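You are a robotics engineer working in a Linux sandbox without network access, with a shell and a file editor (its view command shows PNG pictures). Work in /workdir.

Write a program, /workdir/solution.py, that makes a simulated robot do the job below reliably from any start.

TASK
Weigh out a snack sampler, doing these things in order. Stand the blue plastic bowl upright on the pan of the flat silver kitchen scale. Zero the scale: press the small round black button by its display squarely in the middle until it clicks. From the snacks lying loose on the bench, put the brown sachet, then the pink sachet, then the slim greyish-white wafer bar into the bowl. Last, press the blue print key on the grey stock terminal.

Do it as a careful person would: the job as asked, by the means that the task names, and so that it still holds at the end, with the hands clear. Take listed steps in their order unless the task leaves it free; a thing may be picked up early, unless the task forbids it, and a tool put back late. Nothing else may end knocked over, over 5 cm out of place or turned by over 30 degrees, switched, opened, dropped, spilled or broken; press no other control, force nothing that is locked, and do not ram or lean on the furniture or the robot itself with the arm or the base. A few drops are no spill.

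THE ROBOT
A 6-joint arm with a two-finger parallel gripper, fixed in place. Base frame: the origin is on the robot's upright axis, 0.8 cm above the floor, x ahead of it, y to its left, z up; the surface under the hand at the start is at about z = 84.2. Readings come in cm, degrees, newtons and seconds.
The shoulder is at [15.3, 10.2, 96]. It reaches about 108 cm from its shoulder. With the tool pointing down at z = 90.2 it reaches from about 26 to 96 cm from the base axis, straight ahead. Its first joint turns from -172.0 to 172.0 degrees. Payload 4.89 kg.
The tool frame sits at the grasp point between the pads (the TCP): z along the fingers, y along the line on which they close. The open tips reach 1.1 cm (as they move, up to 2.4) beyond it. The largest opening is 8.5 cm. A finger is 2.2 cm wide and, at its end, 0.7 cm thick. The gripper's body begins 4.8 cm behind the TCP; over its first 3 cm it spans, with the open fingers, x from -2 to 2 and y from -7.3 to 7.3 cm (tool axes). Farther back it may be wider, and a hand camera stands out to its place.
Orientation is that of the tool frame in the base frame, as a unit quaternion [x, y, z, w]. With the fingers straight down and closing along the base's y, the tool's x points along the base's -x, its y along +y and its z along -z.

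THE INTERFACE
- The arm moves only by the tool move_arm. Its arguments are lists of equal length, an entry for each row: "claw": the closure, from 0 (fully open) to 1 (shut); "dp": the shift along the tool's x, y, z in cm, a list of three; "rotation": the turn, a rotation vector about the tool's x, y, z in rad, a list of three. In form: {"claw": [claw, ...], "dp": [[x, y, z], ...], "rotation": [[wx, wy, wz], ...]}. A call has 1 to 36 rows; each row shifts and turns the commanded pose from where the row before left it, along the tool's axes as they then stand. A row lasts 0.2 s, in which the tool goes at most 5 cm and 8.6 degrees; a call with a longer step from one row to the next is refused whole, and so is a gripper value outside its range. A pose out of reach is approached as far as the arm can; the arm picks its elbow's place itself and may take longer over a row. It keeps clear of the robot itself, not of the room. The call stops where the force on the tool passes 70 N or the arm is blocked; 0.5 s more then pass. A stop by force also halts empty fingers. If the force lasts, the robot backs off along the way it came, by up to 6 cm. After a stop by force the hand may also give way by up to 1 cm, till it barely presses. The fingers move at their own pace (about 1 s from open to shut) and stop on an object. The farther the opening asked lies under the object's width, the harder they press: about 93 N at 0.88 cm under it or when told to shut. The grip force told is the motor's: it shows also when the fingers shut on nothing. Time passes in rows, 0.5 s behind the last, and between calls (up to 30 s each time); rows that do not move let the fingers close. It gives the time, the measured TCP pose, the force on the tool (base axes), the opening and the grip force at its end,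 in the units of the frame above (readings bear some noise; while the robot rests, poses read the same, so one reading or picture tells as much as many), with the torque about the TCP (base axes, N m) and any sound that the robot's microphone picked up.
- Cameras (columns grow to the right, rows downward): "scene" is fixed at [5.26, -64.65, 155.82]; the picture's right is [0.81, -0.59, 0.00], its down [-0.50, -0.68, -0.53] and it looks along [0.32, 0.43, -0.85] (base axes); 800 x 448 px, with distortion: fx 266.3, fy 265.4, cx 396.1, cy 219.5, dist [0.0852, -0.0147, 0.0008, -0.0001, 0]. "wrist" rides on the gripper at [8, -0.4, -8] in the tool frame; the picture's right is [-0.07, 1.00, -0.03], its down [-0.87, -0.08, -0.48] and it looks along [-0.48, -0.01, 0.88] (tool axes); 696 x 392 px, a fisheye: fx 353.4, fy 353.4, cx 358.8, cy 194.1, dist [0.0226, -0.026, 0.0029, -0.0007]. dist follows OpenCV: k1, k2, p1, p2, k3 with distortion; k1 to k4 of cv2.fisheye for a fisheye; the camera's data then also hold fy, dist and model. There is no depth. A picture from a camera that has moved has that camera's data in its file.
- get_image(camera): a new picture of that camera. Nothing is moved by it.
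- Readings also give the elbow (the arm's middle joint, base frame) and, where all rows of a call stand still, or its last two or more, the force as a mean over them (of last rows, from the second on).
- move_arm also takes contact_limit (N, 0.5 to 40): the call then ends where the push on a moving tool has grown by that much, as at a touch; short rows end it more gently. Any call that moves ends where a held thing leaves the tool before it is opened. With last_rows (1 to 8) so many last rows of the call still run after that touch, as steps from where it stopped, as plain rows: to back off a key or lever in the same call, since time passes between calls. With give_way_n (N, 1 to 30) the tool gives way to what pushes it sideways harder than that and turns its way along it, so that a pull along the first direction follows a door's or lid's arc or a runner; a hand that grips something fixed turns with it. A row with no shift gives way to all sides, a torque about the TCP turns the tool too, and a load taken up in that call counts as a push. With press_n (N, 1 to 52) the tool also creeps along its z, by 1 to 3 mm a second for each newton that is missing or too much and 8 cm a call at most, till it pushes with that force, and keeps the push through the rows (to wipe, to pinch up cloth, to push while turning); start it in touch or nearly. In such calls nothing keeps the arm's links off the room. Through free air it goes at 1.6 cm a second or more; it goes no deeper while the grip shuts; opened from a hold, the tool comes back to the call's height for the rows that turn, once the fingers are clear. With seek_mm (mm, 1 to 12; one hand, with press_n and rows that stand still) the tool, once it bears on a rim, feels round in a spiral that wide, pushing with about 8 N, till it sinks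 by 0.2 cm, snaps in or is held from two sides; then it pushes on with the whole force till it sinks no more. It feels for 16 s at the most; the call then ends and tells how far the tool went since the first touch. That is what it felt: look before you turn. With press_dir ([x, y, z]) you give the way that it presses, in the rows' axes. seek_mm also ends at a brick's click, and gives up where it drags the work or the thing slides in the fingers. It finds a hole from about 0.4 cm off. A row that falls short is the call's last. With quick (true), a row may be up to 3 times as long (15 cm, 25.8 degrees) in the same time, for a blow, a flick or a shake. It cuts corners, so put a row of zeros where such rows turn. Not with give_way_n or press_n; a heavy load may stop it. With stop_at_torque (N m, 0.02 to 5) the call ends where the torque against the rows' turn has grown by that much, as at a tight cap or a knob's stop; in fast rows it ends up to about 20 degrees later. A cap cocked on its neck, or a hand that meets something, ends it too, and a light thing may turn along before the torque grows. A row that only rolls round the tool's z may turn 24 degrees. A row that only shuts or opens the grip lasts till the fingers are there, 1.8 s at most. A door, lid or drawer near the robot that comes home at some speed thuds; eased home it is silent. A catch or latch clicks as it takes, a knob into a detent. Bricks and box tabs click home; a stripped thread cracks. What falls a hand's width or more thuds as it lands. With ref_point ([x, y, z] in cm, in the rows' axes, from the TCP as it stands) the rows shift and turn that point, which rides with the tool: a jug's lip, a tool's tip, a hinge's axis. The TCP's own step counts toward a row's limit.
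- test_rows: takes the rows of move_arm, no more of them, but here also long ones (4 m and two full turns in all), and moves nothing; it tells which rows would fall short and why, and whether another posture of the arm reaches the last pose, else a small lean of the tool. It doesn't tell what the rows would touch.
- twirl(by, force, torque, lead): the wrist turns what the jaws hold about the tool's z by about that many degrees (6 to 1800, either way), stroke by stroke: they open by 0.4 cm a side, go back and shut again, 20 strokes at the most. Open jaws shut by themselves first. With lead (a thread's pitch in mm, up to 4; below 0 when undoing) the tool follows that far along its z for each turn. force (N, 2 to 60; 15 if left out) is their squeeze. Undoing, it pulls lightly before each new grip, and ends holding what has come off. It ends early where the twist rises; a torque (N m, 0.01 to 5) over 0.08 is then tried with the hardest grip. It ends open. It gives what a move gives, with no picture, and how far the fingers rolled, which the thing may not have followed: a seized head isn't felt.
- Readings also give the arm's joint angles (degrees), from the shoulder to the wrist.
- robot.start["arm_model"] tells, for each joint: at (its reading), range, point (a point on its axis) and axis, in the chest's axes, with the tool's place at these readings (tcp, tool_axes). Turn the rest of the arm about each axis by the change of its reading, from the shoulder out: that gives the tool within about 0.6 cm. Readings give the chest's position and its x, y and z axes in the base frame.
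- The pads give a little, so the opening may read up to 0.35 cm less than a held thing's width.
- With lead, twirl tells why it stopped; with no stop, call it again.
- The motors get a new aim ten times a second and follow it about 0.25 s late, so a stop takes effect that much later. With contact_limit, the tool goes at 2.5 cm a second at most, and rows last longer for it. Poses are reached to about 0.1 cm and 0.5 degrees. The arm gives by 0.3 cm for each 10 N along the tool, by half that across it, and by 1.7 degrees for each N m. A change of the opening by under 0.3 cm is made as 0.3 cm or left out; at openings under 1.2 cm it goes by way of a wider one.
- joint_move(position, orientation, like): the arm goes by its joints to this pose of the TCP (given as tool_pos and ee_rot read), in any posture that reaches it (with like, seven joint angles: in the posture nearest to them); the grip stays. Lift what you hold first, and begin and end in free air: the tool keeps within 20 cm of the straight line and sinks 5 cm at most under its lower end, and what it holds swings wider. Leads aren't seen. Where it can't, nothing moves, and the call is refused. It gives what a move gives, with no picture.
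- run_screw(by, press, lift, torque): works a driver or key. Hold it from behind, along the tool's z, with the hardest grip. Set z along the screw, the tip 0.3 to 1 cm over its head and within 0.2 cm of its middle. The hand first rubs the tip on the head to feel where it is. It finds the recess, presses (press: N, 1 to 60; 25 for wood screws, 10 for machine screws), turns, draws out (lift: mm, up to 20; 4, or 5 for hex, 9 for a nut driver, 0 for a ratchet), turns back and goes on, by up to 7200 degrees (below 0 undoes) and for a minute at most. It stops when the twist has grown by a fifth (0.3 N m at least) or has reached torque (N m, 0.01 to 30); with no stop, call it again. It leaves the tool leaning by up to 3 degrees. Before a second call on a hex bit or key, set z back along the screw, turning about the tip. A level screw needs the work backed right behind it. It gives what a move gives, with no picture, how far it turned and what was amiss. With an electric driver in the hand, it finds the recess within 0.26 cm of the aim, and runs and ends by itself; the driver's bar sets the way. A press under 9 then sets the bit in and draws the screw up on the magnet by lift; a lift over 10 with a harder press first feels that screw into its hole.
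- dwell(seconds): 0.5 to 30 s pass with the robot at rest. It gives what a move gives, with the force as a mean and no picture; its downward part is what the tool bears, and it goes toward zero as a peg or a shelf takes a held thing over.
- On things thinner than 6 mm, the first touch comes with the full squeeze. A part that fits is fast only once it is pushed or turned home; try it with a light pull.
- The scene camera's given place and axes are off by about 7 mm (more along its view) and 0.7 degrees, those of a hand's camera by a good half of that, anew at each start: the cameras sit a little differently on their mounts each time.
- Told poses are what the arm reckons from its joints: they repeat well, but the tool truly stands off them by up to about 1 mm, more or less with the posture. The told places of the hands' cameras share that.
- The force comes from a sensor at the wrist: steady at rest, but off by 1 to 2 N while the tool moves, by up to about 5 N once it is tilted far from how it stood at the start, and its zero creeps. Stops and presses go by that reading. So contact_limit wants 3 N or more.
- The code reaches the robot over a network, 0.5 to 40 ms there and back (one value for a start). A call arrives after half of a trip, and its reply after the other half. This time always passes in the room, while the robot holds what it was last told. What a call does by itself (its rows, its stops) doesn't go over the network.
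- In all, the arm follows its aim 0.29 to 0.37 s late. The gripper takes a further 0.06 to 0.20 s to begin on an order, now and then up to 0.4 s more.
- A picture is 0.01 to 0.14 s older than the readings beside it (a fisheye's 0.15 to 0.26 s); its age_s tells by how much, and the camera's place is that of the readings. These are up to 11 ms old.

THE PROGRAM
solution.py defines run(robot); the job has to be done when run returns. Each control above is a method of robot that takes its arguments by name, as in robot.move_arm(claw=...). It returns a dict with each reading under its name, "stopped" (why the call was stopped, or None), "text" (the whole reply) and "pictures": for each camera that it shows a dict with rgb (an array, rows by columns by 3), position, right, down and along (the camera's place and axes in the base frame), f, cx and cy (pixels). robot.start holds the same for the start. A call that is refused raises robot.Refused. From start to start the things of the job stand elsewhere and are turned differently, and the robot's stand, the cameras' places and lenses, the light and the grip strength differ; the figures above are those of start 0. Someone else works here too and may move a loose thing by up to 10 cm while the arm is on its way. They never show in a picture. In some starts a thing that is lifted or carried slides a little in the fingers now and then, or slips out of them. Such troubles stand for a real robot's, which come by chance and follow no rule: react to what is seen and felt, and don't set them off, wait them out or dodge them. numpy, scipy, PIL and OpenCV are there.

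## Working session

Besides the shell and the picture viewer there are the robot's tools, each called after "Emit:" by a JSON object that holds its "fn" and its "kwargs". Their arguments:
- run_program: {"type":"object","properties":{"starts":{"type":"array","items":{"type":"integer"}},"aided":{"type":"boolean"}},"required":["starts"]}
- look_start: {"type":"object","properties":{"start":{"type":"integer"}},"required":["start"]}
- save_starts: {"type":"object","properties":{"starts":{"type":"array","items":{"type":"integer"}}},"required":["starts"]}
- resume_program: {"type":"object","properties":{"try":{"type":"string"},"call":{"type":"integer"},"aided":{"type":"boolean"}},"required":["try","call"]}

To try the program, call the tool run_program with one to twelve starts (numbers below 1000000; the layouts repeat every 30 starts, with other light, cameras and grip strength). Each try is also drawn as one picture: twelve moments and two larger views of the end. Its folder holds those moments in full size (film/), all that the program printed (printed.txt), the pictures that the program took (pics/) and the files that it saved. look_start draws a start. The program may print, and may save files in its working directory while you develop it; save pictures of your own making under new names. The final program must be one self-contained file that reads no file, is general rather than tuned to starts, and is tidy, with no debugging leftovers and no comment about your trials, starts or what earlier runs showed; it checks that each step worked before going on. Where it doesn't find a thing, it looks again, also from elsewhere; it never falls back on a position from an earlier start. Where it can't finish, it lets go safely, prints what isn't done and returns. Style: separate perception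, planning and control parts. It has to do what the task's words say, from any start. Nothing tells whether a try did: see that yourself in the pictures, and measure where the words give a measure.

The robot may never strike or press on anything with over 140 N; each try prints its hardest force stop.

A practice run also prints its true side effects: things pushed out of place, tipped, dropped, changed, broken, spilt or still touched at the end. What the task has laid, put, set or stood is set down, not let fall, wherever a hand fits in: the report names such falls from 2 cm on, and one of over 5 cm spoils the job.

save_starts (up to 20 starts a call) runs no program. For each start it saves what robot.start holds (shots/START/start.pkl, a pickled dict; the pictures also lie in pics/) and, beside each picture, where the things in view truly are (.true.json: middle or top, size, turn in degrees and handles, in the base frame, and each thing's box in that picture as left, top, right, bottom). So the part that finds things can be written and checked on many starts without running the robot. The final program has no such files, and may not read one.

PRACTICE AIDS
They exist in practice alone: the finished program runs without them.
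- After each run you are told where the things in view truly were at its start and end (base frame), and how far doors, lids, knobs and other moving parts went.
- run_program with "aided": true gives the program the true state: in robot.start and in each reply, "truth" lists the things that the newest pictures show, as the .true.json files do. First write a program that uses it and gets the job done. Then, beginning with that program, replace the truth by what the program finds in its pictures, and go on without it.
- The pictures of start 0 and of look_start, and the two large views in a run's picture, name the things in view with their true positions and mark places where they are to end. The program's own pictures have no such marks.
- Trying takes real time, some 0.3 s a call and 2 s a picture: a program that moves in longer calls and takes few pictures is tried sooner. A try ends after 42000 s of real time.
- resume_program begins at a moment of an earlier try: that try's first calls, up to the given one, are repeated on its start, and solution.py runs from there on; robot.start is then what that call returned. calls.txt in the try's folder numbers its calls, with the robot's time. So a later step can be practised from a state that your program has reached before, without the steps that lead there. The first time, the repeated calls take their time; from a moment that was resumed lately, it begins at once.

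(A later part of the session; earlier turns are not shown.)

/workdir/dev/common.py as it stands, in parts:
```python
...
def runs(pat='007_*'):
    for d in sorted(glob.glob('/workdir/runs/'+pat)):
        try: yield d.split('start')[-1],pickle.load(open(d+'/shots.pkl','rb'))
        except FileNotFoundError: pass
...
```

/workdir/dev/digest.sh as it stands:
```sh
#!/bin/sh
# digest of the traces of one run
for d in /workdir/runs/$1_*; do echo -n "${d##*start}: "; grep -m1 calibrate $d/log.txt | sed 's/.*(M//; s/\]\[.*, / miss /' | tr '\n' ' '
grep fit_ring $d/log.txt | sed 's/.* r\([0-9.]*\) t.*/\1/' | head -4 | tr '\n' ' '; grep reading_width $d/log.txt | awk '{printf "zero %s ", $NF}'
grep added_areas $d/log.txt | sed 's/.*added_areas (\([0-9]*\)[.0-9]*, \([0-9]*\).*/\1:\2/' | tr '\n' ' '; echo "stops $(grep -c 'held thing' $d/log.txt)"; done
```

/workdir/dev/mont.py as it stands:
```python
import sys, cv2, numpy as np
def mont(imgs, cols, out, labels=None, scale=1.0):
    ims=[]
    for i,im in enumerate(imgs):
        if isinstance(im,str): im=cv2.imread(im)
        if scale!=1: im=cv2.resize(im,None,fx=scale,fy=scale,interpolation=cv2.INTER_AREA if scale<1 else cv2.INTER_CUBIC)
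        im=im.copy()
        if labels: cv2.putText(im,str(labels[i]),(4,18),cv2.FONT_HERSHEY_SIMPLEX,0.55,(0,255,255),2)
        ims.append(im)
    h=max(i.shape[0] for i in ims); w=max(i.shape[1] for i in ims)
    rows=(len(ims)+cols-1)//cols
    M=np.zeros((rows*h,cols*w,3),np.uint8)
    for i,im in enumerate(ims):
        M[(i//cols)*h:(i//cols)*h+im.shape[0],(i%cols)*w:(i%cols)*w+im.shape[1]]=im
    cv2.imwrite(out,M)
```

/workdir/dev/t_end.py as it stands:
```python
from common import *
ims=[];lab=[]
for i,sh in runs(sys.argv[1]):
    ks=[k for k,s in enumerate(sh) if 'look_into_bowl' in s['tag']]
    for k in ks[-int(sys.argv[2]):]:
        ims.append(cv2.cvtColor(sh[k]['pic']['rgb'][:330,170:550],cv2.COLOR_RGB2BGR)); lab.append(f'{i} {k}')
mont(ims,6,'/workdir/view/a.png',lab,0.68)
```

Emit:
{"fn": "run_program", "kwargs": {"starts": [129,131,133,134,135,136,137,138,139,147,148,149]}}

```text
start 129: the program ran to its end; ended at 264 s after 199 calls; force stops 0; side effects: none; picture: runs/027_start129/film.png
truly, at the start (base frame, cm): plastic bowl middle [43.6, -21.6, 87.9], turned 152.0 degrees; kitchen scale pan top [38.3, -41.2, 86.7], turned -134.0 degrees; kitchen scale tare button middle [27.0, -38.0, 86.8], slid to -0.0 (shut 0.0, open 0.2); cocoa biscuit sachet middle [10.3, -64.2, 85.7], turned 34.0 degrees; sugar cracker sachet middle [87.2, 11.8, 85.7], turned 82.0 degrees; coconut wafer bar middle [70.7, -9.2, 85.8], turned 151.0 degrees; print key middle [75.6, -49.5, 89.2], slid to -0.0 (shut 0.0, open 0.3); vanilla wafer box middle [82.0, -19.8, 86.5], turned -151.0 degrees; checked cloth middle [65.0, -39.9, 86.9], its own corners [[71.0, -48.6, 85.1], [59.4, -48.4, 85.2], [56.2, -30.5, 85.1], [76.4, -41.2, 89.3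]], 36% lying open; lid middle [100.1, -27.5, 105.9], turned -178.0 degrees; stock card middle [90.7, -10.8, 84.9], turned 140.0 degrees; clear key middle [82.3, -42.6, 89.2], slid to -0.0 (shut 0.0, open 0.3); save key middle [78.9, -46.0, 89.2], slid to -0.0 (shut 0.0, open 0.3); kitchen scale middle [37.0, -40.0, 85.8], turned -134.0 degrees
truly, at the end (base frame, cm): plastic bowl middle [38.4, -41.3, 89.7], turned 153.0 degrees; kitchen scale pan top [38.3, -41.2, 86.7], turned -134.0 degrees; kitchen scale tare button middle [27.0, -38.0, 86.8], slid to -0.0 (shut 0.0, open 0.2); sugar cracker sachet middle [38.1, -41.3, 90.1]; coconut wafer bar middle [38.4, -41.2, 91.7]; print key middle [75.6, -49.5, 89.2], slid to -0.0 (shut 0.0, open 0.3); save key middle [78.9, -46.0, 89.2], slid to -0.0 (shut 0.0, open 0.3); plus key middle [80.1, -50.6, 89.2], slid to -0.0 (shut 0.0, open 0.3); minus key middle [83.6, -47.0, 89.2], slid to -0.0 (shut 0.0, open 0.3); clear key middle [82.3, -42.6, 89.2], slid to -0.0 (shut 0.0, open 0.3); terminal mode slider middle [83.3, -54.6, 89.6], slid to 0.0 (shut 0.0, open 1.6); stock terminal middle [82.6, -53.7, 90.6], turned -134.0 degrees; terminal power switch middle [88.1, -49.7, 89.6], slid to 1.6 (shut 0.0, open 1.6); checked cloth middle [65.0, -39.9, 86.9], its own corners [[71.0, -48.6, 85.1], [59.4, -48.4, 85.2], [56.2, -30.5, 85.1], [76.4, -41.2, 89.3]], 36% lying open; foot charging pin middle [65.1, -61.3, 86.8], slid to -0.0 (shut 0.0, open 0.3); printer lid middle [97.9, -45.8, 94.5], turned to -0.0 degrees (shut 0.0, open 105.0)
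truly, parts that move: kitchen scale tare button slides from 0 (shut) to 2 (open) mm: -0 at the start, -0 to 2 on the way, -0 at the end; print key slides from 0 (shut) to 3 (open) mm: -0 at the start, -0 to 3 on the way, -0 at the end; clear key slides from 0 (shut) to 3 (open) mm: -0 at the start, -0 to -0 on the way, -0 at the end; save key slides from 0 (shut) to 3 (open) mm: -0 at the start, -0 to -0 on the way, -0 at the end; minus key slides from 0 (shut) to 3 (open) mm: -0 at the start, -0 to -0 on the way, -0 at the end; plus key slides from 0 (shut) to 3 (open) mm: -0 at the start, -0 to -0 on the way, -0 at the end; scanner trigger slides from 0 (shut) to 4 (open) mm: -0 at the start, -0 to -0 on the way, -0 at the end; ink pad lid turns from 0 (shut) to 170 (open) degrees: -0 at the start, -0 to -0 on the way, -0 at the end
[197s] Setback while trying to put the wafer bar into the bowl: the wafer bar isn't where it was seen
[264s] All steps are done.

start 131: the program ran to its end; ended at 253 s after 203 calls; force stops 0; side effects: none; picture: runs/027_start131/film.png
truly, at the start (base frame, cm): plastic bowl middle [47.0, -16.9, 88.1], turned -149.0 degrees; kitchen scale pan top [30.7, -43.7, 86.9], turned -139.0 degrees; kitchen scale tare button middle [19.7, -39.5, 87.0], slid to -0.0 (shut 0.0, open 0.2); cocoa biscuit sachet middle [9.1, -44.1, 85.9], turned -12.0 degrees; sugar cracker sachet middle [71.4, -12.9, 85.9], turned 130.0 degrees; coconut wafer bar middle [55.6, -6.8, 86.0], turned -124.0 degrees; print key middle [67.4, -54.9, 89.4], slid to -0.0 (shut 0.0, open 0.3); checked cloth middle [57.7, -44.3, 87.1], its own corners [[62.9, -53.5, 85.3], [51.4, -52.3, 85.4], [49.9, -34.1, 85.3], [68.9, -46.7, 89.5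]], 36% lying open; kitchen scale middle [29.5, -42.3, 86.0], turned -139.0 degrees
truly, at the end (base frame, cm): plastic bowl middle [30.6, -43.5, 89.9], turned -147.0 degrees; kitchen scale pan top [30.7, -43.7, 86.9], turned -139.0 degrees; kitchen scale tare button middle [19.7, -39.5, 87.0], slid to -0.0 (shut 0.0, open 0.2); sugar cracker sachet middle [30.4, -43.6, 90.3]; coconut wafer bar middle [30.4, -43.5, 92.0]; print key middle [67.4, -54.9, 89.4], slid to -0.0 (shut 0.0, open 0.3); plus key middle [71.8, -56.4, 89.4], slid to -0.0 (shut 0.0, open 0.3); save key middle [71.1, -51.8, 89.4], slid to -0.0 (shut 0.0, open 0.3); minus key middle [75.6, -53.2, 89.4], slid to -0.0 (shut 0.0, open 0.3); terminal mode slider middle [74.6, -60.7, 89.8], slid to 0.0 (shut 0.0, open 1.6); clear key middle [74.7, -48.6, 89.4], slid to -0.0 (shut 0.0, open 0.3); stock terminal middle [74.0, -59.8, 90.8], turned -139.0 degrees; terminal power switch middle [79.8, -56.3, 89.8], slid to 1.6 (shut 0.0, open 1.6); checked cloth middle [57.7, -44.3, 87.1], its own corners [[62.9, -53.5, 85.3], [51.4, -52.3, 85.4], [49.9, -34.1, 85.3], [68.9, -46.7, 89.5]], 36% lying open; printer lid middle [89.9, -53.3, 94.7], turned to -0.0 degrees (shut 0.0, open 105.0); stock terminal plug middle [84.5, -74.3, 102.1], turned -139.0 degrees
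truly, parts that move: kitchen scale tare button slides from 0 (shut) to 2 (open) mm: -0 at the start, -0 to 0.9 on the way, -0 at the end; print key slides from 0 (shut) to 3 (open) mm: -0 at the start, -0 to 3 on the way, -0 at the end; scanner trigger slides from 0 (shut) to 4 (open) mm: -0 at the start, -0 to -0 on the way, -0 at the end; plus key slides from 0 (shut) to 3 (open) mm: -0 at the start, -0 to -0 on the way, -0 at the end; save key slides from 0 (shut) to 3 (open) mm: -0 at the start, -0 to -0 on the way, -0 at the end; terminal mode slider slides from 0 (shut) to 16 (open) mm: 0 at the start, 0 to 0 on the way, 0 at the end; minus key slides from 0 (shut) to 3 (open) mm: -0 at the start, -0 to -0 on the way, -0 at the end; clear key slides from 0 (shut) to 3 (open) mm: -0 at the start, -0 to -0 on the way, -0 at the end
[253s] All steps are done.

start 133: the program ran to its end; ended at 257 s after 191 calls; force stops 0; side effects: none; picture: runs/027_start133/film.png
truly, at the start (base frame, cm): plastic bowl middle [49.2, -22.7, 88.8], turned -6.0 degrees; kitchen scale pan top [39.3, -44.7, 87.5], turned -131.0 degrees; kitchen scale tare button middle [27.8, -42.0, 87.6], slid to -0.0 (shut 0.0, open 0.2); cocoa biscuit sachet middle [16.1, -68.6, 86.5], turned -155.0 degrees; sugar cracker sachet middle [65.8, 3.9, 86.5], turned 160.0 degrees; coconut wafer bar middle [79.8, 1.7, 86.6], turned 145.0 degrees; print key middle [77.5, -51.7, 90.0], slid to -0.0 (shut 0.0, open 0.3); checked cloth middle [66.6, -42.4, 87.7], its own corners [[72.9, -50.9, 86.0], [61.3, -51.0, 86.1], [57.6, -33.2, 86.0], [78.0, -43.5, 90.1]], 36% lying open; kitchen scale middle [37.9, -43.6, 86.6], turned -131.0 degrees; vanilla wafer box middle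 [80.5, -25.7, 87.3], turned -152.0 degrees
truly, at the end (base frame, cm): plastic bowl middle [39.5, -44.8, 90.6], turned -8.0 degrees; sugar cracker sachet middle [39.3, -44.8, 91.0]; coconut wafer bar middle [39.5, -44.8, 92.5]; print key middle [77.5, -51.7, 90.0], slid to -0.0 (shut 0.0, open 0.3); save key middle [80.7, -48.2, 90.0], slid to -0.0 (shut 0.0, open 0.3); plus key middle [82.0, -52.7, 90.0], slid to -0.0 (shut 0.0, open 0.3); minus key middle [85.4, -49.0, 90.0], slid to -0.0 (shut 0.0, open 0.3); clear key middle [84.0, -44.6, 90.0], slid to -0.0 (shut 0.0, open 0.3); terminal mode slider middle [85.3, -56.7, 90.4], slid to 0.0 (shut 0.0, open 1.6); stock terminal middle [84.6, -55.8, 91.4], turned -132.0 degrees; checked cloth middle [66.6, -42.4, 87.7], its own corners [[72.9, -50.9, 86.0], [61.3, -51.0, 86.1], [57.6, -33.2, 86.0], [78.0, -43.5, 90.1]], 36% lying open; terminal power switch middle [90.0, -51.6, 90.4], slid to 1.6 (shut 0.0, open 1.6); printer lid middle [99.7, -47.5, 95.3], turned to -0.0 degrees (shut 0.0, open 105.0); stock terminal plug middle [96.7, -68.9, 102.7], turned -132.0 degrees; stock terminal cord middle [91.9, -69.7, 89.4]; vanilla wafer box middle [80.5, -25.7, 87.3], turned -152.0 degrees
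truly, parts that move: kitchen scale tare button slides from 0 (shut) to 2 (open) mm: -0 at the start, -0 to 1.5 on the way, -0 at the end; print key slides from 0 (shut) to 3 (open) mm: -0 at the start, -0 to 2 on the way, -0 at the end; scanner trigger slides from 0 (shut) to 4 (open) mm: -0 at the start, -0 to -0 on the way, -0 at the end; save key slides from 0 (shut) to 3 (open) mm: -0 at the start, -0 to -0 on the way, -0 at the end; top bench drawer slides from 0 (shut) to 495 (open) mm: 0 at the start, 0 to 0 on the way, 0 at the end; clear key slides from 0 (shut) to 3 (open) mm: -0 at the start, -0 to -0 on the way, -0 at the end; plus key slides from 0 (shut) to 3 (open) mm: -0 at the start, -0 to -0 on the way, -0 at the end; second bench drawer slides from 0 (shut) to 495 (open) mm: 0 at the start, 0 to 0 on the way, 0 at the end
[257s] All steps are done.

start 134: the program ran to its end; ended at 273 s after 191 calls; force stops 0; side effects: none; picture: runs/027_start134/film.png
truly, at the start (base frame, cm): plastic bowl middle [43.6, -17.9, 87.5], turned -44.0 degrees; kitchen scale pan top [36.2, -40.2, 86.3], turned -135.0 degrees; kitchen scale tare button middle [25.0, -36.6, 86.4], slid to -0.0 (shut 0.0, open 0.2); cocoa biscuit sachet middle [13.5, -59.2, 85.3], turned 121.0 degrees; sugar cracker sachet middle [83.6, 6.7, 85.3], turned 177.0 degrees; coconut wafer bar middle [64.8, -8.3, 85.4], turned -3.0 degrees; print key middle [74.2, -47.1, 88.8], slid to -0.0 (shut 0.0, open 0.3); kitchen scale middle [34.9, -38.9, 85.4], turned -135.0 degrees
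truly, at the end (base frame, cm): plastic bowl middle [35.3, -40.1, 89.3], turned -46.0 degrees; sugar cracker sachet middle [35.3, -40.1, 89.7]; coconut wafer bar middle [35.3, -40.1, 91.4]; print key middle [74.2, -47.1, 88.8], slid to -0.0 (shut 0.0, open 0.3); plus key middle [78.7, -48.1, 88.8], slid to -0.0 (shut 0.0, open 0.3); save key middle [77.5, -43.6, 88.8], slid to -0.0 (shut 0.0, open 0.3); minus key middle [82.1, -44.5, 88.8], slid to -0.0 (shut 0.0, open 0.3); terminal mode slider middle [82.0, -52.1, 89.2], slid to 0.0 (shut 0.0, open 1.6); clear key middle [80.8, -40.1, 88.8], slid to -0.0 (shut 0.0, open 0.3); stock terminal middle [81.3, -51.3, 90.2], turned -133.0 degrees; terminal power switch middle [86.7, -47.1, 89.2], slid to 1.6 (shut 0.0, open 1.6); checked cloth middle [63.5, -37.6, 86.5], its own corners [[69.7, -46.2, 84.7], [58.0, -46.2, 84.8], [54.6, -28.4, 84.7], [74.9, -38.8, 88.9]], 36% lying open; printer lid middle [96.4, -43.1, 94.1], turned to -0.0 degrees (shut 0.0, open 105.0); stock terminal plug middle [93.3, -64.5, 101.5], turned -133.0 degrees; stock terminal cord middle [88.4, -65.2, 88.1]; vanilla wafer box middle [81.1, -18.5, 86.1], turned -119.0 degrees
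truly, parts that move: kitchen scale tare button slides from 0 (shut) to 2 (open) mm: -0 at the start, -0 to 1 on the way, -0 at the end; print key slides from 0 (shut) to 3 (open) mm: -0 at the start, -0 to 3 on the way, -0 at the end; scanner trigger slides from 0 (shut) to 4 (open) mm: -0 at the start, -0 to -0 on the way, -0 at the end; top bench drawer slides from 0 (shut) to 495 (open) mm: 0 at the start, 0 to 0 on the way, 0 at the end; save key slides from 0 (shut) to 3 (open) mm: -0 at the start, -0 to -0 on the way, -0 at the end; clear key slides from 0 (shut) to 3 (open) mm: -0 at the start, -0 to -0 on the way, -0 at the end; second bench drawer slides from 0 (shut) to 495 (open) mm: 0 at the start, 0 to 0 on the way, 0 at the end; plus key slides from 0 (shut) to 3 (open) mm: -0 at the start, -0 to -0 on the way, -0 at the end
[273s] All steps are done.

start 135: the program ran to its end; ended at 251 s after 190 calls; force stops 0; side effects: none; picture: runs/027_start135/film.png
truly, at the start (base frame, cm): plastic bowl middle [44.8, -9.3, 87.4], turned -8.0 degrees; kitchen scale pan top [36.8, -35.3, 86.1], turned -135.0 degrees; kitchen scale tare button middle [25.6, -31.9, 86.2], slid to -0.0 (shut 0.0, open 0.2); cocoa biscuit sachet middle [6.3, -58.1, 85.2], turned 100.0 degrees; sugar cracker sachet middle [93.6, 7.2, 85.2], turned -109.0 degrees; coconut wafer bar middle [62.0, -0.2, 85.2], turned 172.0 degrees; print key middle [74.4, -43.8, 88.6], slid to -0.0 (shut 0.0, open 0.3); checked cloth middle [63.8, -34.1, 86.4], its own corners [[69.8, -42.9, 84.6], [58.2, -42.6, 84.7], [55.1, -24.7, 84.6], [75.2, -35.5, 88.7]], 36% lying open; kitchen scale middle [35.5, -34.0, 85.2], turned -135.0 degrees
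truly, at the end (base frame, cm): plastic bowl middle [36.6, -35.0, 89.2], turned -5.0 degrees; kitchen scale tare button middle [25.6, -31.9, 86.2], slid to -0.0 (shut 0.0, open 0.2); sugar cracker sachet middle [36.4, -35.0, 89.6]; coconut wafer bar middle [36.7, -35.0, 91.2]; print key middle [74.4, -43.8, 88.6], slid to -0.0 (shut 0.0, open 0.3); plus key middle [78.9, -44.9, 88.6], slid to -0.0 (shut 0.0, open 0.3); save key middle [77.8, -40.3, 88.6], slid to -0.0 (shut 0.0, open 0.3); minus key middle [82.4, -41.3, 88.6], slid to -0.0 (shut 0.0, open 0.3); terminal mode slider middle [82.0, -49.0, 89.1], slid to 0.0 (shut 0.0, open 1.6); clear key middle [81.1, -36.9, 88.6], slid to -0.0 (shut 0.0, open 0.3); stock terminal middle [81.4, -48.1, 90.1], turned -134.0 degrees; terminal power switch middle [86.9, -44.0, 89.1], slid to 1.6 (shut 0.0, open 1.6); checked cloth middle [63.8, -34.1, 86.4], its own corners [[69.8, -42.9, 84.6], [58.2, -42.6, 84.7], [55.1, -24.7, 84.6], [75.2, -35.5, 88.7]], 36% lying open; printer lid middle [96.7, -40.2, 94.0], turned to -0.0 degrees (shut 0.0, open 105.0); stock terminal plug middle [93.1, -61.6, 101.3], turned -134.0 degrees; stock terminal cord middle [88.2, -62.2, 88.0]
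truly, parts that move: kitchen scale tare button slides from 0 (shut) to 2 (open) mm: -0 at the start, -0 to 2 on the way, -0 at the end; print key slides from 0 (shut) to 3 (open) mm: -0 at the start, -0 to 3 on the way, -0 at the end; scanner trigger slides from 0 (shut) to 4 (open) mm: -0 at the start, -0 to -0 on the way, -0 at the end; top bench drawer slides from 0 (shut) to 495 (open) mm: 0 at the start, 0 to 0 on the way, 0 at the end; save key slides from 0 (shut) to 3 (open) mm: -0 at the start, -0 to -0 on the way, -0 at the end; second bench drawer slides from 0 (shut) to 495 (open) mm: 0 at the start, 0 to 0 on the way, 0 at the end; plus key slides from 0 (shut) to 3 (open) mm: -0 at the start, -0 to -0 on the way, -0 at the end; clear key slides from 0 (shut) to 3 (open) mm: -0 at the start, -0 to -0 on the way, -0 at the end
[251s] All steps are done.

start 136: the program ran to its end; ended at 266 s after 205 calls; force stops 0; side effects: none; picture: runs/027_start136/film.png
truly, at the start (base frame, cm): plastic bowl middle [55.5, -14.2, 88.4], turned -53.0 degrees; kitchen scale pan top [45.9, -37.4, 87.2], turned -129.0 degrees; kitchen scale tare button middle [34.3, -35.2, 87.3], slid to -0.0 (shut 0.0, open 0.2); cocoa biscuit sachet middle [14.1, -53.4, 86.2], turned -36.0 degrees; sugar cracker sachet middle [91.2, 15.8, 86.2], turned 135.0 degrees; coconut wafer bar middle [76.8, -0.9, 86.3], turned 123.0 degrees; print key middle [83.7, -43.0, 89.7], slid to -0.0 (shut 0.0, open 0.3)
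truly, at the end (base frame, cm): plastic bowl middle [45.6, -37.3, 90.2], turned -51.0 degrees; kitchen scale tare button middle [34.3, -35.2, 87.3], slid to -0.0 (shut 0.0, open 0.2); cocoa biscuit sachet middle [45.3, -37.5, 89.3]; sugar cracker sachet middle [45.4, -37.3, 90.6]; coconut wafer bar middle [46.0, -37.3, 92.1]; print key middle [83.7, -43.0, 89.7], slid to -0.0 (shut 0.0, open 0.3); save key middle [86.8, -39.3, 89.7], slid to -0.0 (shut 0.0, open 0.3); plus key middle [88.2, -43.8, 89.7], slid to -0.0 (shut 0.0, open 0.3); minus key middle [91.5, -40.0, 89.7], slid to -0.0 (shut 0.0, open 0.3); clear key middle [89.9, -35.7, 89.7], slid to -0.0 (shut 0.0, open 0.3); terminal mode slider middle [91.7, -47.7, 90.1], slid to 0.0 (shut 0.0, open 1.6); stock terminal middle [91.0, -46.8, 91.1], turned -130.0 degrees; checked cloth middle [72.5, -34.1, 87.4], its own corners [[79.1, -42.4, 85.6], [67.4, -42.9, 85.7], [63.1, -25.3, 85.6], [83.9, -34.7, 89.8]], 36% lying open; terminal power switch middle [96.1, -42.4, 90.1], slid to 1.6 (shut 0.0, open 1.6); printer lid middle [105.7, -37.9, 95.0], turned to -0.0 degrees (shut 0.0, open 105.0); stock terminal cord middle [98.8, -60.4, 89.0]
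truly, parts that move: kitchen scale tare button slides from 0 (shut) to 2 (open) mm: -0 at the start, -0 to 1.8 on the way, -0 at the end; print key slides from 0 (shut) to 3 (open) mm: -0 at the start, -0 to 3 on the way, -0 at the end; scanner trigger slides from 0 (shut) to 4 (open) mm: -0 at the start, -0 to -0 on the way, -0 at the end; top bench drawer slides from 0 (shut) to 495 (open) mm: 0 at the start, 0 to 0 on the way, 0 at the end; foot charging pin slides from 0 (shut) to 3 (open) mm: -0 at the start, -0 to -0 on the way, -0 at the end; save key slides from 0 (shut) to 3 (open) mm: -0 at the start, -0 to -0 on the way, -0 at the end; clear key slides from 0 (shut) to 3 (open) mm: -0 at the start, -0 to -0 on the way, -0 at the end; plus key slides from 0 (shut) to 3 (open) mm: -0 at the start, -0 to -0 on the way, -0 at the end
[48s] Setback while trying to stand the bowl on the scale: the bowl isn't where it stood
[152s] Setback while trying to put the brown sachet into the bowl: it is no longer between the fingers
[266s] All steps are done.

start 137: the program ran to its end; ended at 259 s after 192 calls; force stops 0; side effects: none; picture: runs/027_start137/film.png
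truly, at the start (base frame, cm): plastic bowl middle [51.1, -12.8, 88.5], turned 120.0 degrees; kitchen scale pan top [41.1, -32.8, 87.2], turned -127.0 degrees; kitchen scale tare button middle [29.5, -30.9, 87.3], slid to -0.0 (shut 0.0, open 0.2); cocoa biscuit sachet middle [23.9, -56.9, 86.3], turned -59.0 degrees; sugar cracker sachet middle [74.4, 19.5, 86.3], turned -53.0 degrees; coconut wafer bar middle [56.5, 8.0, 86.3], turned -41.0 degrees; print key middle [79.3, -37.5, 89.7], slid to -0.0 (shut 0.0, open 0.3); vanilla wafer box middle [84.3, -6.5, 87.0], turned -143.0 degrees
truly, at the end (base frame, cm): plastic bowl middle [41.2, -33.0, 90.3], turned 121.0 degrees; kitchen scale pan top [41.1, -32.8, 87.2], turned -127.0 degrees; kitchen scale tare button middle [29.5, -30.9, 87.3], slid to -0.0 (shut 0.0, open 0.2); sugar cracker sachet middle [41.1, -33.0, 90.6]; coconut wafer bar middle [41.3, -33.0, 92.2]; print key middle [79.3, -37.5, 89.7], slid to -0.0 (shut 0.0, open 0.3); plus key middle [83.8, -38.3, 89.7], slid to -0.0 (shut 0.0, open 0.3); save key middle [82.3, -33.8, 89.7], slid to -0.0 (shut 0.0, open 0.3); minus key middle [87.0, -34.4, 89.7], slid to -0.0 (shut 0.0, open 0.3); terminal mode slider middle [87.4, -42.0, 90.2], slid to 0.0 (shut 0.0, open 1.6); clear key middle [85.3, -30.1, 89.7], slid to -0.0 (shut 0.0, open 0.3); stock terminal middle [86.6, -41.2, 91.2], turned -129.0 degrees; terminal power switch middle [91.7, -36.7, 90.2], slid to 1.6 (shut 0.0, open 1.6); checked cloth middle [67.9, -28.8, 87.4], its own corners [[74.6, -37.0, 85.7], [63.0, -37.8, 85.8], [58.3, -20.3, 85.7], [79.3, -29.3, 89.8]], 36% lying open; printer lid middle [101.1, -32.0, 95.0], turned to -0.0 degrees (shut 0.0, open 105.0); stock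 terminal plug middle [99.5, -53.6, 102.4], turned -129.0 degrees
truly, parts that move: kitchen scale tare button slides from 0 (shut) to 2 (open) mm: -0 at the start, -0 to 2 on the way, -0 at the end; print key slides from 0 (shut) to 3 (open) mm: -0 at the start, -0 to 1.9 on the way, -0 at the end; scanner trigger slides from 0 (shut) to 4 (open) mm: -0 at the start, -0 to -0 on the way, -0 at the end; top bench drawer slides from 0 (shut) to 495 (open) mm: 0 at the start, 0 to 0 on the way, 0 at the end; save key slides from 0 (shut) to 3 (open) mm: -0 at the start, -0 to -0 on the way, -0 at the end; clear key slides from 0 (shut) to 3 (open) mm: -0 at the start, -0 to -0 on the way, -0 at the end; plus key slides from 0 (shut) to 3 (open) mm: -0 at the start, -0 to -0 on the way, -0 at the end; minus key slides from 0 (shut) to 3 (open) mm: -0 at the start, -0 to -0 on the way, -0 at the end
[259s] All steps are done.

start 138: the program ran to its end; ended at 266 s after 199 calls; force stops 0; side effects: none; picture: runs/027_start138/film.png
truly, at the start (base frame, cm): plastic bowl middle [50.0, -17.4, 88.1], turned 131.0 degrees; kitchen scale pan top [37.6, -38.9, 86.8], turned -133.0 degrees; kitchen scale tare button middle [26.2, -35.9, 86.9], slid to -0.0 (shut 0.0, open 0.2); cocoa biscuit sachet middle [19.5, -51.9, 85.9], turned -174.0 degrees; sugar cracker sachet middle [79.8, 8.4, 85.9], turned 7.0 degrees; coconut wafer bar middle [44.3, -6.7, 85.9], turned 149.0 degrees; print key middle [75.8, -43.5, 89.3], slid to -0.0 (shut 0.0, open 0.3); kitchen scale middle [36.3, -37.7, 85.9], turned -133.0 degrees; scanner trigger middle [47.7, -61.7, 88.3], slid to -0.0 (shut 0.0, open 0.4)
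truly, at the end (base frame, cm): plastic bowl middle [37.2, -38.4, 89.9], turned 129.0 degrees; kitchen scale tare button middle [26.2, -35.9, 86.9], slid to -0.0 (shut 0.0, open 0.2); sugar cracker sachet middle [37.0, -38.3, 90.2]; coconut wafer bar middle [37.3, -38.3, 91.8]; print key middle [75.8, -43.5, 89.3], slid to -0.0 (shut 0.0, open 0.3); plus key middle [80.4, -44.2, 89.3], slid to -0.0 (shut 0.0, open 0.3); save key middle [78.9, -39.8, 89.3], slid to -0.0 (shut 0.0, open 0.3); minus key middle [83.6, -40.4, 89.3], slid to -0.0 (shut 0.0, open 0.3); terminal mode slider middle [83.9, -48.0, 89.8], slid to 0.0 (shut 0.0, open 1.6); clear key middle [81.9, -36.1, 89.3], slid to -0.0 (shut 0.0, open 0.3); stock terminal middle [83.1, -47.2, 90.8], turned -130.0 degrees; terminal power switch middle [88.2, -42.7, 89.8], slid to 1.6 (shut 0.0, open 1.6); checked cloth middle [64.5, -34.7, 87.1], its own corners [[71.2, -42.9, 85.3], [59.6, -43.6, 85.4], [55.0, -26.0, 85.3], [75.9, -35.2, 89.4]], 36% lying open; printer lid middle [97.7, -38.1, 94.7], turned to -0.0 degrees (shut 0.0, open 105.0); vanilla wafer box middle [79.0, -11.6, 86.6], turned -121.0 degrees; scanner trigger middle [47.7, -61.7, 88.3], slid to -0.0 (shut 0.0, open 0.4)
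truly, parts that move: kitchen scale tare button slides from 0 (shut) to 2 (open) mm: -0 at the start, -0 to 1.7 on the way, -0 at the end; print key slides from 0 (shut) to 3 (open) mm: -0 at the start, -0 to 3 on the way, -0 at the end; scanner trigger slides from 0 (shut) to 4 (open) mm: -0 at the start, -0 to -0 on the way, -0 at the end; top bench drawer slides from 0 (shut) to 495 (open) mm: 0 at the start, 0 to 0 on the way, 0 at the end; save key slides from 0 (shut) to 3 (open) mm: -0 at the start, -0 to -0 on the way, -0 at the end; clear key slides from 0 (shut) to 3 (open) mm: -0 at the start, -0 to -0 on the way, -0 at the end; plus key slides from 0 (shut) to 3 (open) mm: -0 at the start, -0 to -0 on the way, -0 at the end; minus key slides from 0 (shut) to 3 (open) mm: -0 at the start, -0 to -0 on the way, -0 at the end
[107s] Setback while trying to put the brown sachet into the bowl: the brown sachet isn't where it was seen
[266s] All steps are done.

start 139: the program ran to its end; ended at 259 s after 190 calls; force stops 0; side effects: none; picture: runs/027_start139/film.png
truly, at the start (base frame, cm): plastic bowl middle [44.7, -21.0, 88.6], turned 88.0 degrees; kitchen scale pan top [35.3, -45.3, 87.4], turned -141.0 degrees; kitchen scale tare button middle [24.5, -40.6, 87.5], slid to -0.0 (shut 0.0, open 0.2); cocoa biscuit sachet middle [1.6, -69.4, 86.4], turned 35.0 degrees; sugar cracker sachet middle [84.5, -7.0, 86.4], turned 144.0 degrees; coconut wafer bar middle [81.8, -20.0, 86.5], turned -151.0 degrees; print key middle [70.8, -58.2, 89.9], slid to -0.0 (shut 0.0, open 0.3); kitchen scale middle [34.2, -43.9, 86.5], turned -141.0 degrees
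truly, at the end (base frame, cm): plastic bowl middle [35.5, -45.2, 90.4], turned 88.0 degrees; kitchen scale tare button middle [24.5, -40.6, 87.5], slid to -0.0 (shut 0.0, open 0.2); sugar cracker sachet middle [35.2, -45.4, 90.9]; coconut wafer bar middle [35.5, -45.1, 92.4]; print key middle [70.8, -58.2, 89.9], slid to -0.0 (shut 0.0, open 0.3); save key middle [74.5, -55.2, 89.9], slid to -0.0 (shut 0.0, open 0.3); plus key middle [75.1, -59.9, 89.9], slid to -0.0 (shut 0.0, open 0.3); minus key middle [79.0, -56.8, 89.9], slid to -0.0 (shut 0.0, open 0.3); clear key middle [78.3, -52.2, 89.9], slid to -0.0 (shut 0.0, open 0.3); terminal mode slider middle [77.7, -64.3, 90.3], slid to 0.0 (shut 0.0, open 1.6); stock terminal middle [77.2, -63.3, 91.3], turned -141.0 degrees; checked cloth middle [61.5, -47.3, 87.6], its own corners [[66.4, -56.7, 85.8], [54.8, -55.0, 85.9], [54.0, -36.8, 85.8], [72.6, -50.1, 90.0]], 36% lying open; terminal power switch middle [83.1, -60.0, 90.3], slid to 1.6 (shut 0.0, open 1.6); printer lid middle [93.3, -57.5, 95.2], turned to -0.0 degrees (shut 0.0, open 105.0); stock terminal cord middle [82.2, -78.2, 89.2]; vanilla wafer box middle [74.5, -31.8, 87.2], turned -145.0 degrees
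truly, parts that move: kitchen scale tare button slides from 0 (shut) to 2 (open) mm: -0 at the start, -0 to 1.1 on the way, -0 at the end; print key slides from 0 (shut) to 3 (open) mm: -0 at the start, -0 to 2 on the way, -0 at the end; scanner trigger slides from 0 (shut) to 4 (open) mm: -0 at the start, -0 to -0 on the way, -0 at the end; top bench drawer slides from 0 (shut) to 495 (open) mm: 0 at the start, 0 to 0 on the way, 0 at the end; save key slides from 0 (shut) to 3 (open) mm: -0 at the start, -0 to -0 on the way, -0 at the end; plus key slides from 0 (shut) to 3 (open) mm: -0 at the start, -0 to -0 on the way, -0 at the end; clear key slides from 0 (shut) to 3 (open) mm: -0 at the start, -0 to -0 on the way, -0 at the end; ink pad lid turns from 0 (shut) to 170 (open) degrees: -0 at the start, -0 to -0 on the way, -0 at the end
[259s] All steps are done.

start 147: the program ran to its end; ended at 378 s after 288 calls; force stops 0; side effects: none; picture: runs/027_start147/film.png
truly, at the start (base frame, cm): plastic bowl middle [56.5, -10.5, 87.3], turned 42.0 degrees; kitchen scale pan top [42.5, -37.1, 86.0], turned -134.0 degrees; kitchen scale tare button middle [31.2, -33.8, 86.1], slid to -0.0 (shut 0.0, open 0.2); cocoa biscuit sachet middle [14.4, -51.4, 85.1], turned -34.0 degrees; sugar cracker sachet middle [79.0, 18.5, 85.1], turned 85.0 degrees; coconut wafer bar middle [71.5, -0.6, 85.1], turned 37.0 degrees; print key middle [79.6, -41.9, 88.5], slid to -0.0 (shut 0.0, open 0.3); checked cloth middle [68.4, -32.9, 86.3], its own corners [[75.0, -41.2, 84.5], [63.3, -41.7, 84.6], [59.1, -24.0, 84.5], [79.8, -33.6, 88.6]], 36% lying open; kitchen scale middle [41.2, -35.9, 85.1], turned -134.0 degrees; vanilla wafer box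 middle [81.9, -13.6, 85.8], turned -88.0 degrees
truly, at the end (base frame, cm): plastic bowl middle [42.3, -37.0, 89.1], turned 45.0 degrees; kitchen scale pan top [42.5, -37.1, 86.0], turned -134.0 degrees; sugar cracker sachet middle [42.1, -37.0, 89.5]; coconut wafer bar middle [42.1, -37.0, 91.1]; print key middle [79.6, -41.9, 88.5], slid to -0.0 (shut 0.0, open 0.3); save key middle [82.7, -38.2, 88.5], slid to -0.0 (shut 0.0, open 0.3); plus key middle [84.1, -42.7, 88.5], slid to -0.0 (shut 0.0, open 0.3); minus key middle [87.4, -38.9, 88.5], slid to -0.0 (shut 0.0, open 0.3); clear key middle [85.8, -34.6, 88.5], slid to -0.0 (shut 0.0, open 0.3); terminal mode slider middle [87.5, -46.6, 89.0], slid to 0.0 (shut 0.0, open 1.6); stock terminal middle [86.8, -45.7, 90.0], turned -131.0 degrees; terminal power switch middle [92.0, -41.3, 89.0], slid to 1.6 (shut 0.0, open 1.6); checked cloth middle [68.4, -32.9, 86.3], its own corners [[75.0, -41.2, 84.5], [63.3, -41.7, 84.6], [59.1, -24.0, 84.5], [79.8, -33.6, 88.6]], 36% lying open; printer lid middle [101.6, -36.9, 93.9], turned to -0.0 degrees (shut 0.0, open 105.0); stock terminal cord middle [94.5, -59.3, 87.9]; vanilla wafer box middle [81.9, -13.6, 85.8], turned -88.0 degrees
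truly, parts that move: kitchen scale tare button slides from 0 (shut) to 2 (open) mm: -0 at the start, -0 to 1.4 on the way, -0 at the end; print key slides from 0 (shut) to 3 (open) mm: -0 at the start, -0 to 3 on the way, -0 at the end; save key slides from 0 (shut) to 3 (open) mm: -0 at the start, -0 to -0 on the way, -0 at the end; clear key slides from 0 (shut) to 3 (open) mm: -0 at the start, -0 to -0 on the way, -0 at the end; plus key slides from 0 (shut) to 3 (open) mm: -0 at the start, -0 to -0 on the way, -0 at the end; minus key slides from 0 (shut) to 3 (open) mm: -0 at the start, -0 to -0 on the way, -0 at the end; terminal mode slider slides from 0 (shut) to 16 (open) mm: 0 at the start, 0 to 0 on the way, 0 at the end; terminal power switch slides from 0 (shut) to 16 (open) mm: 16 at the start, 16 to 16 on the way, 16 at the end
[378s] All steps are done.

start 148: the program ran to its end; ended at 243 s after 190 calls; force stops 0; side effects: none; picture: runs/027_start148/film.png
truly, at the start (base frame, cm): plastic bowl middle [43.9, -25.6, 88.6], turned -72.0 degrees; kitchen scale pan top [34.2, -46.9, 87.3], turned -141.0 degrees; kitchen scale tare button middle [23.4, -42.3, 87.4], slid to -0.0 (shut 0.0, open 0.2); cocoa biscuit sachet middle [10.7, -55.3, 86.3], turned -116.0 degrees; sugar cracker sachet middle [79.5, -0.7, 86.3], turned 176.0 degrees; coconut wafer bar middle [66.8, -12.1, 86.4], turned -46.0 degrees; print key middle [71.5, -57.0, 89.8], slid to -0.0 (shut 0.0, open 0.3); kitchen scale middle [33.1, -45.5, 86.4], turned -141.0 degrees; scanner trigger middle [42.0, -72.1, 88.8], slid to -0.0 (shut 0.0, open 0.4); barcode scanner middle [41.6, -70.1, 88.8], turned 169.0 degrees; checked cloth middle [61.5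, -46.7, 87.5], its own corners [[67.0, -55.8, 85.8], [55.4, -54.9, 85.9], [53.3, -36.8, 85.8], [72.7, -48.8, 89.9]], 36% lying open
truly, at the end (base frame, cm): plastic bowl middle [34.4, -47.1, 90.4], turned -71.0 degrees; sugar cracker sachet middle [34.2, -47.2, 90.6]; coconut wafer bar middle [34.5, -47.2, 92.3]; print key middle [71.5, -57.0, 89.8], slid to -0.0 (shut 0.0, open 0.3); save key middle [75.0, -53.8, 89.8], slid to -0.0 (shut 0.0, open 0.3); plus key middle [75.9, -58.4, 89.8], slid to -0.0 (shut 0.0, open 0.3); minus key middle [79.6, -55.0, 89.8], slid to -0.0 (shut 0.0, open 0.3); clear key middle [78.6, -50.5, 89.8], slid to -0.0 (shut 0.0, open 0.3); terminal mode slider middle [78.8, -62.6, 90.2], slid to 0.0 (shut 0.0, open 1.6); stock terminal middle [78.2, -61.7, 91.2], turned -138.0 degrees; checked cloth middle [61.5, -46.7, 87.5], its own corners [[67.0, -55.8, 85.8], [55.4, -54.9, 85.9], [53.3, -36.8, 85.8], [72.7, -48.8, 89.9]], 36% lying open; terminal power switch middle [83.9, -58.0, 90.2], slid to 1.6 (shut 0.0, open 1.6); printer lid middle [93.9, -54.7, 95.1], turned to -0.0 degrees (shut 0.0, open 105.0); stock terminal plug middle [89.1, -75.9, 102.5], turned -138.0 degrees; stock terminal cord middle [84.2, -76.2, 89.2]; vanilla wafer box middle [74.4, -28.5, 87.1], turned -168.0 degrees
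truly, parts that move: kitchen scale tare button slides from 0 (shut) to 2 (open) mm: -0 at the start, -0 to 1.8 on the way, -0 at the end; print key slides from 0 (shut) to 3 (open) mm: -0 at the start, -0 to 2 on the way, -0 at the end; scanner trigger slides from 0 (shut) to 4 (open) mm: -0 at the start, -0 to -0 on the way, -0 at the end; top bench drawer slides from 0 (shut) to 495 (open) mm: 0 at the start, 0 to 0 on the way, 0 at the end; save key slides from 0 (shut) to 3 (open) mm: -0 at the start, -0 to -0 on the way, -0 at the end; clear key slides from 0 (shut) to 3 (open) mm: -0 at the start, -0 to -0 on the way, -0 at the end; plus key slides from 0 (shut) to 3 (open) mm: -0 at the start, -0 to -0 on the way, -0 at the end; minus key slides from 0 (shut) to 3 (open) mm: -0 at the start, -0 to -0 on the way, -0 at the end
[243s] All steps are done.

start 149: the program ran to its end; ended at 263 s after 197 calls; force stops 0; side effects: none; picture: runs/027_start149/film.png
truly, at the start (base frame, cm): plastic bowl middle [40.9, 22.3, 88.6], turned -94.0 degrees; kitchen scale pan top [52.9, -5.5, 87.3], turned -97.0 degrees; kitchen scale tare button middle [41.9, -9.8, 87.4], slid to -0.0 (shut 0.0, open 0.2); cocoa biscuit sachet middle [35.9, -38.2, 86.3], turned 16.0 degrees; sugar cracker sachet middle [45.3, 71.8, 86.3], turned 51.0 degrees; coconut wafer bar middle [57.3, 50.3, 86.4], turned -49.0 degrees; print key middle [86.8, 12.1, 89.8], slid to -0.0 (shut 0.0, open 0.3); kitchen scale middle [51.1, -5.3, 86.4], turned -97.0 degrees; scanner trigger middle [74.9, -20.0, 88.8], slid to -0.0 (shut 0.0, open 0.4); barcode scanner middle [73.5, -18.5, 88.8], turned -158.0 degrees; chocolate wafer box middle [63.3, -36.0, 87.1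], turned -127.0 degrees; checked cloth middle [72.5, 12.8, 87.5], its own corners [[82.7, 9.9, 85.8], [73.5, 2.7, 85.9], [59.8, 14.6, 85.8], [82.2, 18.9, 89.9]], 36% lying open
truly, at the end (base frame, cm): plastic bowl middle [53.0, -5.3, 90.4], turned -92.0 degrees; kitchen scale tare button middle [41.9, -9.8, 87.4], slid to -0.0 (shut 0.0, open 0.2); sugar cracker sachet middle [52.9, -5.4, 90.7]; coconut wafer bar middle [52.6, -5.2, 92.3]; print key middle [86.8, 12.1, 89.8], slid to -0.0 (shut 0.0, open 0.3); plus key middle [91.0, 14.0, 89.8], slid to -0.0 (shut 0.0, open 0.3); save key middle [87.2, 16.9, 89.8], slid to -0.0 (shut 0.0, open 0.3); minus key middle [91.4, 19.0, 89.8], slid to -0.0 (shut 0.0, open 0.3); terminal mode slider middle [96.0, 12.9, 90.2], slid to 0.0 (shut 0.0, open 1.6); clear key middle [87.6, 21.7, 89.8], slid to -0.0 (shut 0.0, open 0.3); stock terminal middle [94.9, 13.2, 91.2], turned -95.0 degrees; terminal power switch middle [96.6, 19.8, 90.2], slid to 1.6 (shut 0.0, open 1.6); checked cloth middle [72.5, 12.8, 87.5], its own corners [[82.7, 9.9, 85.8], [73.5, 2.7, 85.9], [59.8, 14.6, 85.8], [82.2, 18.9, 89.9]], 36% lying open; printer lid middle [101.7, 29.0, 95.1], turned to -0.0 degrees (shut 0.0, open 105.0); stock terminal plug middle [112.5, 10.2, 102.5], turned -95.0 degrees; stock terminal cord middle [109.2, 6.6, 89.2]
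truly, parts that move: kitchen scale tare button slides from 0 (shut) to 2 (open) mm: -0 at the start, -0 to 2 on the way, -0 at the end; print key slides from 0 (shut) to 3 (open) mm: -0 at the start, -0 to 3 on the way, -0 at the end; scanner trigger slides from 0 (shut) to 4 (open) mm: -0 at the start, -0 to -0 on the way, -0 at the end; top bench drawer slides from 0 (shut) to 495 (open) mm: 0 at the start, 0 to 0 on the way, 0 at the end; save key slides from 0 (shut) to 3 (open) mm: -0 at the start, -0 to -0 on the way, -0 at the end; second bench drawer slides from 0 (shut) to 495 (open) mm: 0 at the start, 0 to 0 on the way, 0 at the end; plus key slides from 0 (shut) to 3 (open) mm: -0 at the start, -0 to -0 on the way, -0 at the end; clear key slides from 0 (shut) to 3 (open) mm: -0 at the start, -0 to -0 on the way, -0 at the end
[263s] All steps are done.
```

```bash
cd /workdir/dev && ./digest.sh 027; awk '/pinch/{f=1} f' ../runs/027_start136/log.txt | cut -c1-170 | sed -n '1,11p'; grep scan ../runs/027_start147/log.txt | awk '{print $4}' | uniq -c | tr '\n' ' '; python t_end.py '027_*' 1
```

```text
129: [-0.25 -0.34  2.36 miss 0.401) 7.46 7.54 7.46 7.46 zero 2.820 65:0 66:0 36:0 stops 0
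131: [-0.02 -0.02 -0.8  miss 0.210) 7.42 7.48 7.41 7.45 zero 2.880 67:0 65:0 35:0 stops 0
133: [0.03 0.38 0.07 miss 0.449) 7.43 7.51 7.43 7.45 zero 2.880 67:0 73:0 35:0 stops 0
134: [ 0.14 -0.38  0.11 miss 0.775) 7.46 7.53 7.44 7.46 zero 2.880 66:0 68:0 36:0 stops 0
135: [ 0.03 -0.26 -0.18 miss 0.243) 7.41 7.42 7.43 7.45 zero 2.820 64:0 64:0 33:0 stops 0
136: [ 0.07  0.02 -0.1  miss 0.206) 7.47 7.47 7.47 7.59 zero 2.820 65:0 64:0 31:0 stops 0
137: [ 0.19 -0.03 -0.95 miss 0.440) 7.41 7.45 7.42 7.42 zero 2.880 68:0 70:0 36:0 stops 0
138: [-0.47 -0.08 -0.6  miss 0.215) 7.45 7.58 7.45 7.45 zero 2.820 65:0 72:0 34:0 stops 0
139: [0.29 0.03 0.48 miss 0.274) 7.46 7.49 7.43 7.44 zero 2.880 68:0 65:0 36:0 stops 0
147: [-0.16 -0.21 -0.27 miss 0.223) 7.44 7.49 7.43 7.44 zero 2.820 67:0 68:0 35:0 stops 0
148: [ 0.45 -0.37  0.   miss 0.365) 7.44 7.53 7.45 7.47 zero 2.820 68:0 63:0 36:0 stops 0
149: [-0.13  0.22 -0.18 miss 0.523) 7.40 7.46 7.38 7.41 zero 2.880 66:0 64:0 32:0 stops 0
 137.1 #25  pinch<take<put_in_bowl [ 14.28 -53.41  87.6 ] F [0.4, 0.0, -0.6] w 4.28 1.1   
 139.6 #26  move<carry<lay_in_bowl<put_in_bowl [ 14.27 -53.41  90.62] F [-0.2, 0.4, -0.6] w 4.28 1.2   
 140.8 #26  move<carry<lay_in_bowl<put_in_bowl [ 14.31 -53.38  99.21] F [-0.4, -0.1, -0.3] w 4.28 1.0   
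 141.8 #27  slide_in_grip brown sachet ([-0.   -0.25  0.  ], 0.572)
 146.0 #27  move<carry<lay_in_bowl<put_in_bowl [ 45.76 -37.35  99.23] F [-0.6, -0.5, -0.4] w 4.28 0.4   
 147.0 #28  slide_in_grip brown sachet ([-0.   -0.25  0.  ], 0.341)
 152.2 #28  holds False 0.0
 152.2 #28  PRINT Setback while trying to put the brown sachet into the bowl: it is no longer between the fingers
 154.4 #28  grip<clear_hand [ 45.77 -37.37 101.3 ] F [-0.8, -0.1, -0.1] w 8.51 0.0   
 157.2 #29  fit_ring (R[ 45.73 -37.2   93.2 ] r7.45 t0.0, 1.000)
 157.2 #29  added_areas (65.025, 0.000)
     20 kitchen       2 blue       2 brown       2 pink       2 wafer       2 print 
```

View /workdir/view/a.png

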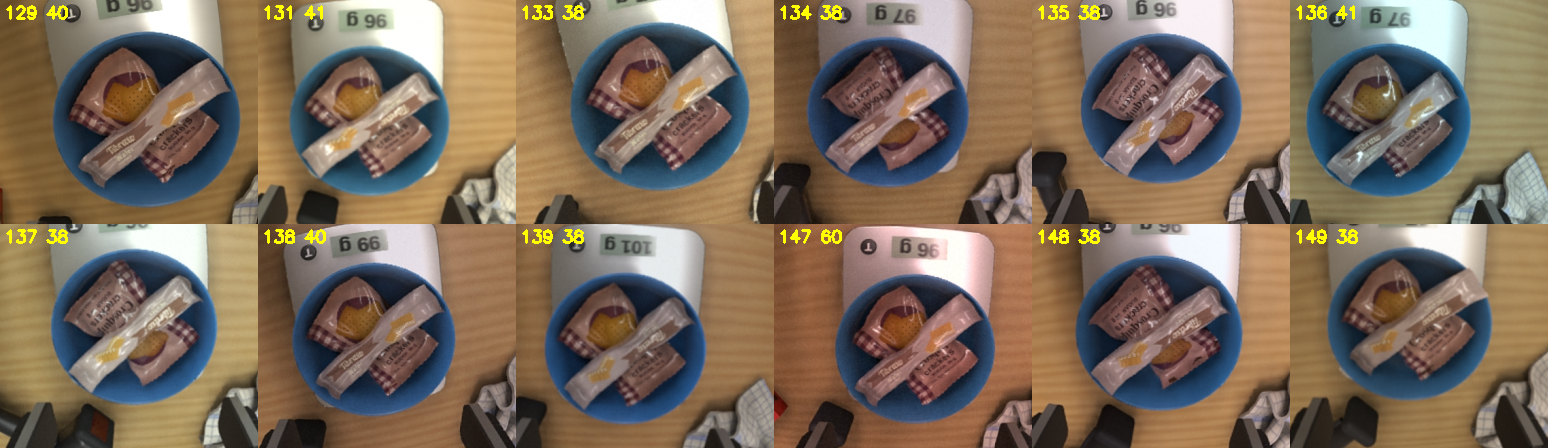

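```bash
cd /workdir/dev && python - <<'E'
from common import *
ims=[];lab=[]
for pat,ks in (('027_start136',(26,27,28)),('027_start147',(0,1,3))):
  for i,sh in runs(pat):
    for k in ks: ims.append(cv2.resize(cv2.cvtColor(sh[k]['pic']['rgb'],cv2.COLOR_RGB2BGR),(696,392))); lab.append(f'{i} {k}')
mont(ims,3,'/workdir/view/a.png',lab,0.7)
E
grep -E "surface|scan kitchen|find_scale" ../runs/027_start147/log.txt | cut -c1-110 | sed -n '1,7p;19,25p'; grep -h surface_height ../runs/02[567]*/log.txt | cut -c28-50 | tr '\n' ' '
```

```text
   3.4 #2   surface_height (85.490, 0.704)
  10.6 #3   scan kitchen scale (S1[ 42.   -89.    87.29] a140 s0.24 z1.00, S1[ 23.45 -86.9   87.29] a160 s0.05
  15.7 #4   scan kitchen scale (S1[ 68.76 -31.64  87.29] a50 s0.23 z1.00, S1[ 64.56 -28.84  87.29] a120 s0.15 
  21.6 #6   scan kitchen scale (S1[59.85 33.5  87.29] a140 s0.17 z1.00, S1[62.65 29.3  87.29] a30 s0.10 z1.00)
  25.5 #7   scan kitchen scale (S1[67.55 41.95 87.29] a50 s0.24 z1.00, S1[63.   39.85 87.29] a130 s0.14 z1.00)
  29.7 #8   scan kitchen scale (S1[97.7  39.8  87.29] a140 s0.09 z1.00, S1[101.9   36.3   87.29] a140 s0.08 z1
  35.0 #9   scan kitchen scale (S1[24.4  41.2  87.29] a130 s0.05 z1.00, S1[16.35 30.   87.29] a140 s0.05 z1.00
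  89.8 #21  scan kitchen scale (S1[ 75.95 -57.4   87.29] a140 s0.29 z1.00, S1[ 79.8  -60.9   87.29] a50 s0.09 
  94.2 #22  scan kitchen scale (S1[ 37.75 -90.35  87.29] a140 s0.20 z1.00, S1[ 42.65 -91.4   87.29] a50 s0.19 
 100.1 #23  scan kitchen scale (S1[ 90.35 -35.25  87.29] a50 s0.19 z1.00, S1[ 95.25 -33.85  87.29] a140 s0.08 
 105.0 #24  scan kitchen scale (S1[ 44.75 -42.65  87.29] a50 s0.26 z1.00, S1[ 47.9  -38.45  87.29] a50 s0.21 z
 109.3 #25  scan kitchen scale (S1[ 41.6  -35.25  87.29] a140 s0.67 z1.00, S1[ 45.45 -38.75  87.29] a140 s0.24
 112.6 #26  find_scale Scale[ 30.78 -33.12  87.29] a-44 pan[ 42.09 -36.39  87.12]
 138.6 #33  find_scale Scale[ 31.12 -33.8   86.13] a-44 pan[ 42.42 -37.07  85.96]
(86.640, 0.796) (85.420, 0.736) (86.200, 0.733) (85.440, 0.850) (84.210, 0.556) (84.870, 0.806) (85.020, 0.449) (85.390, 0.706) (85.340, 0.804) (86.440, 0.763) (85.750, 0.846) (84.810, 0.696) (87.690, 0.804) (85.890, 0.515) (86.320, 0.714) (86.260, 0.614) (87.690, 0.800) (85.830, 0.850) (86.810, 0.697) (85.840, 0.804) (85.240, 0.774) (85.510, 0.673) (84.990, 0.635) (85.080, 0.782) (87.560, 0.871) (85.490, 0.704) (87.120, 0.839) (87.040, 0.817) 
```

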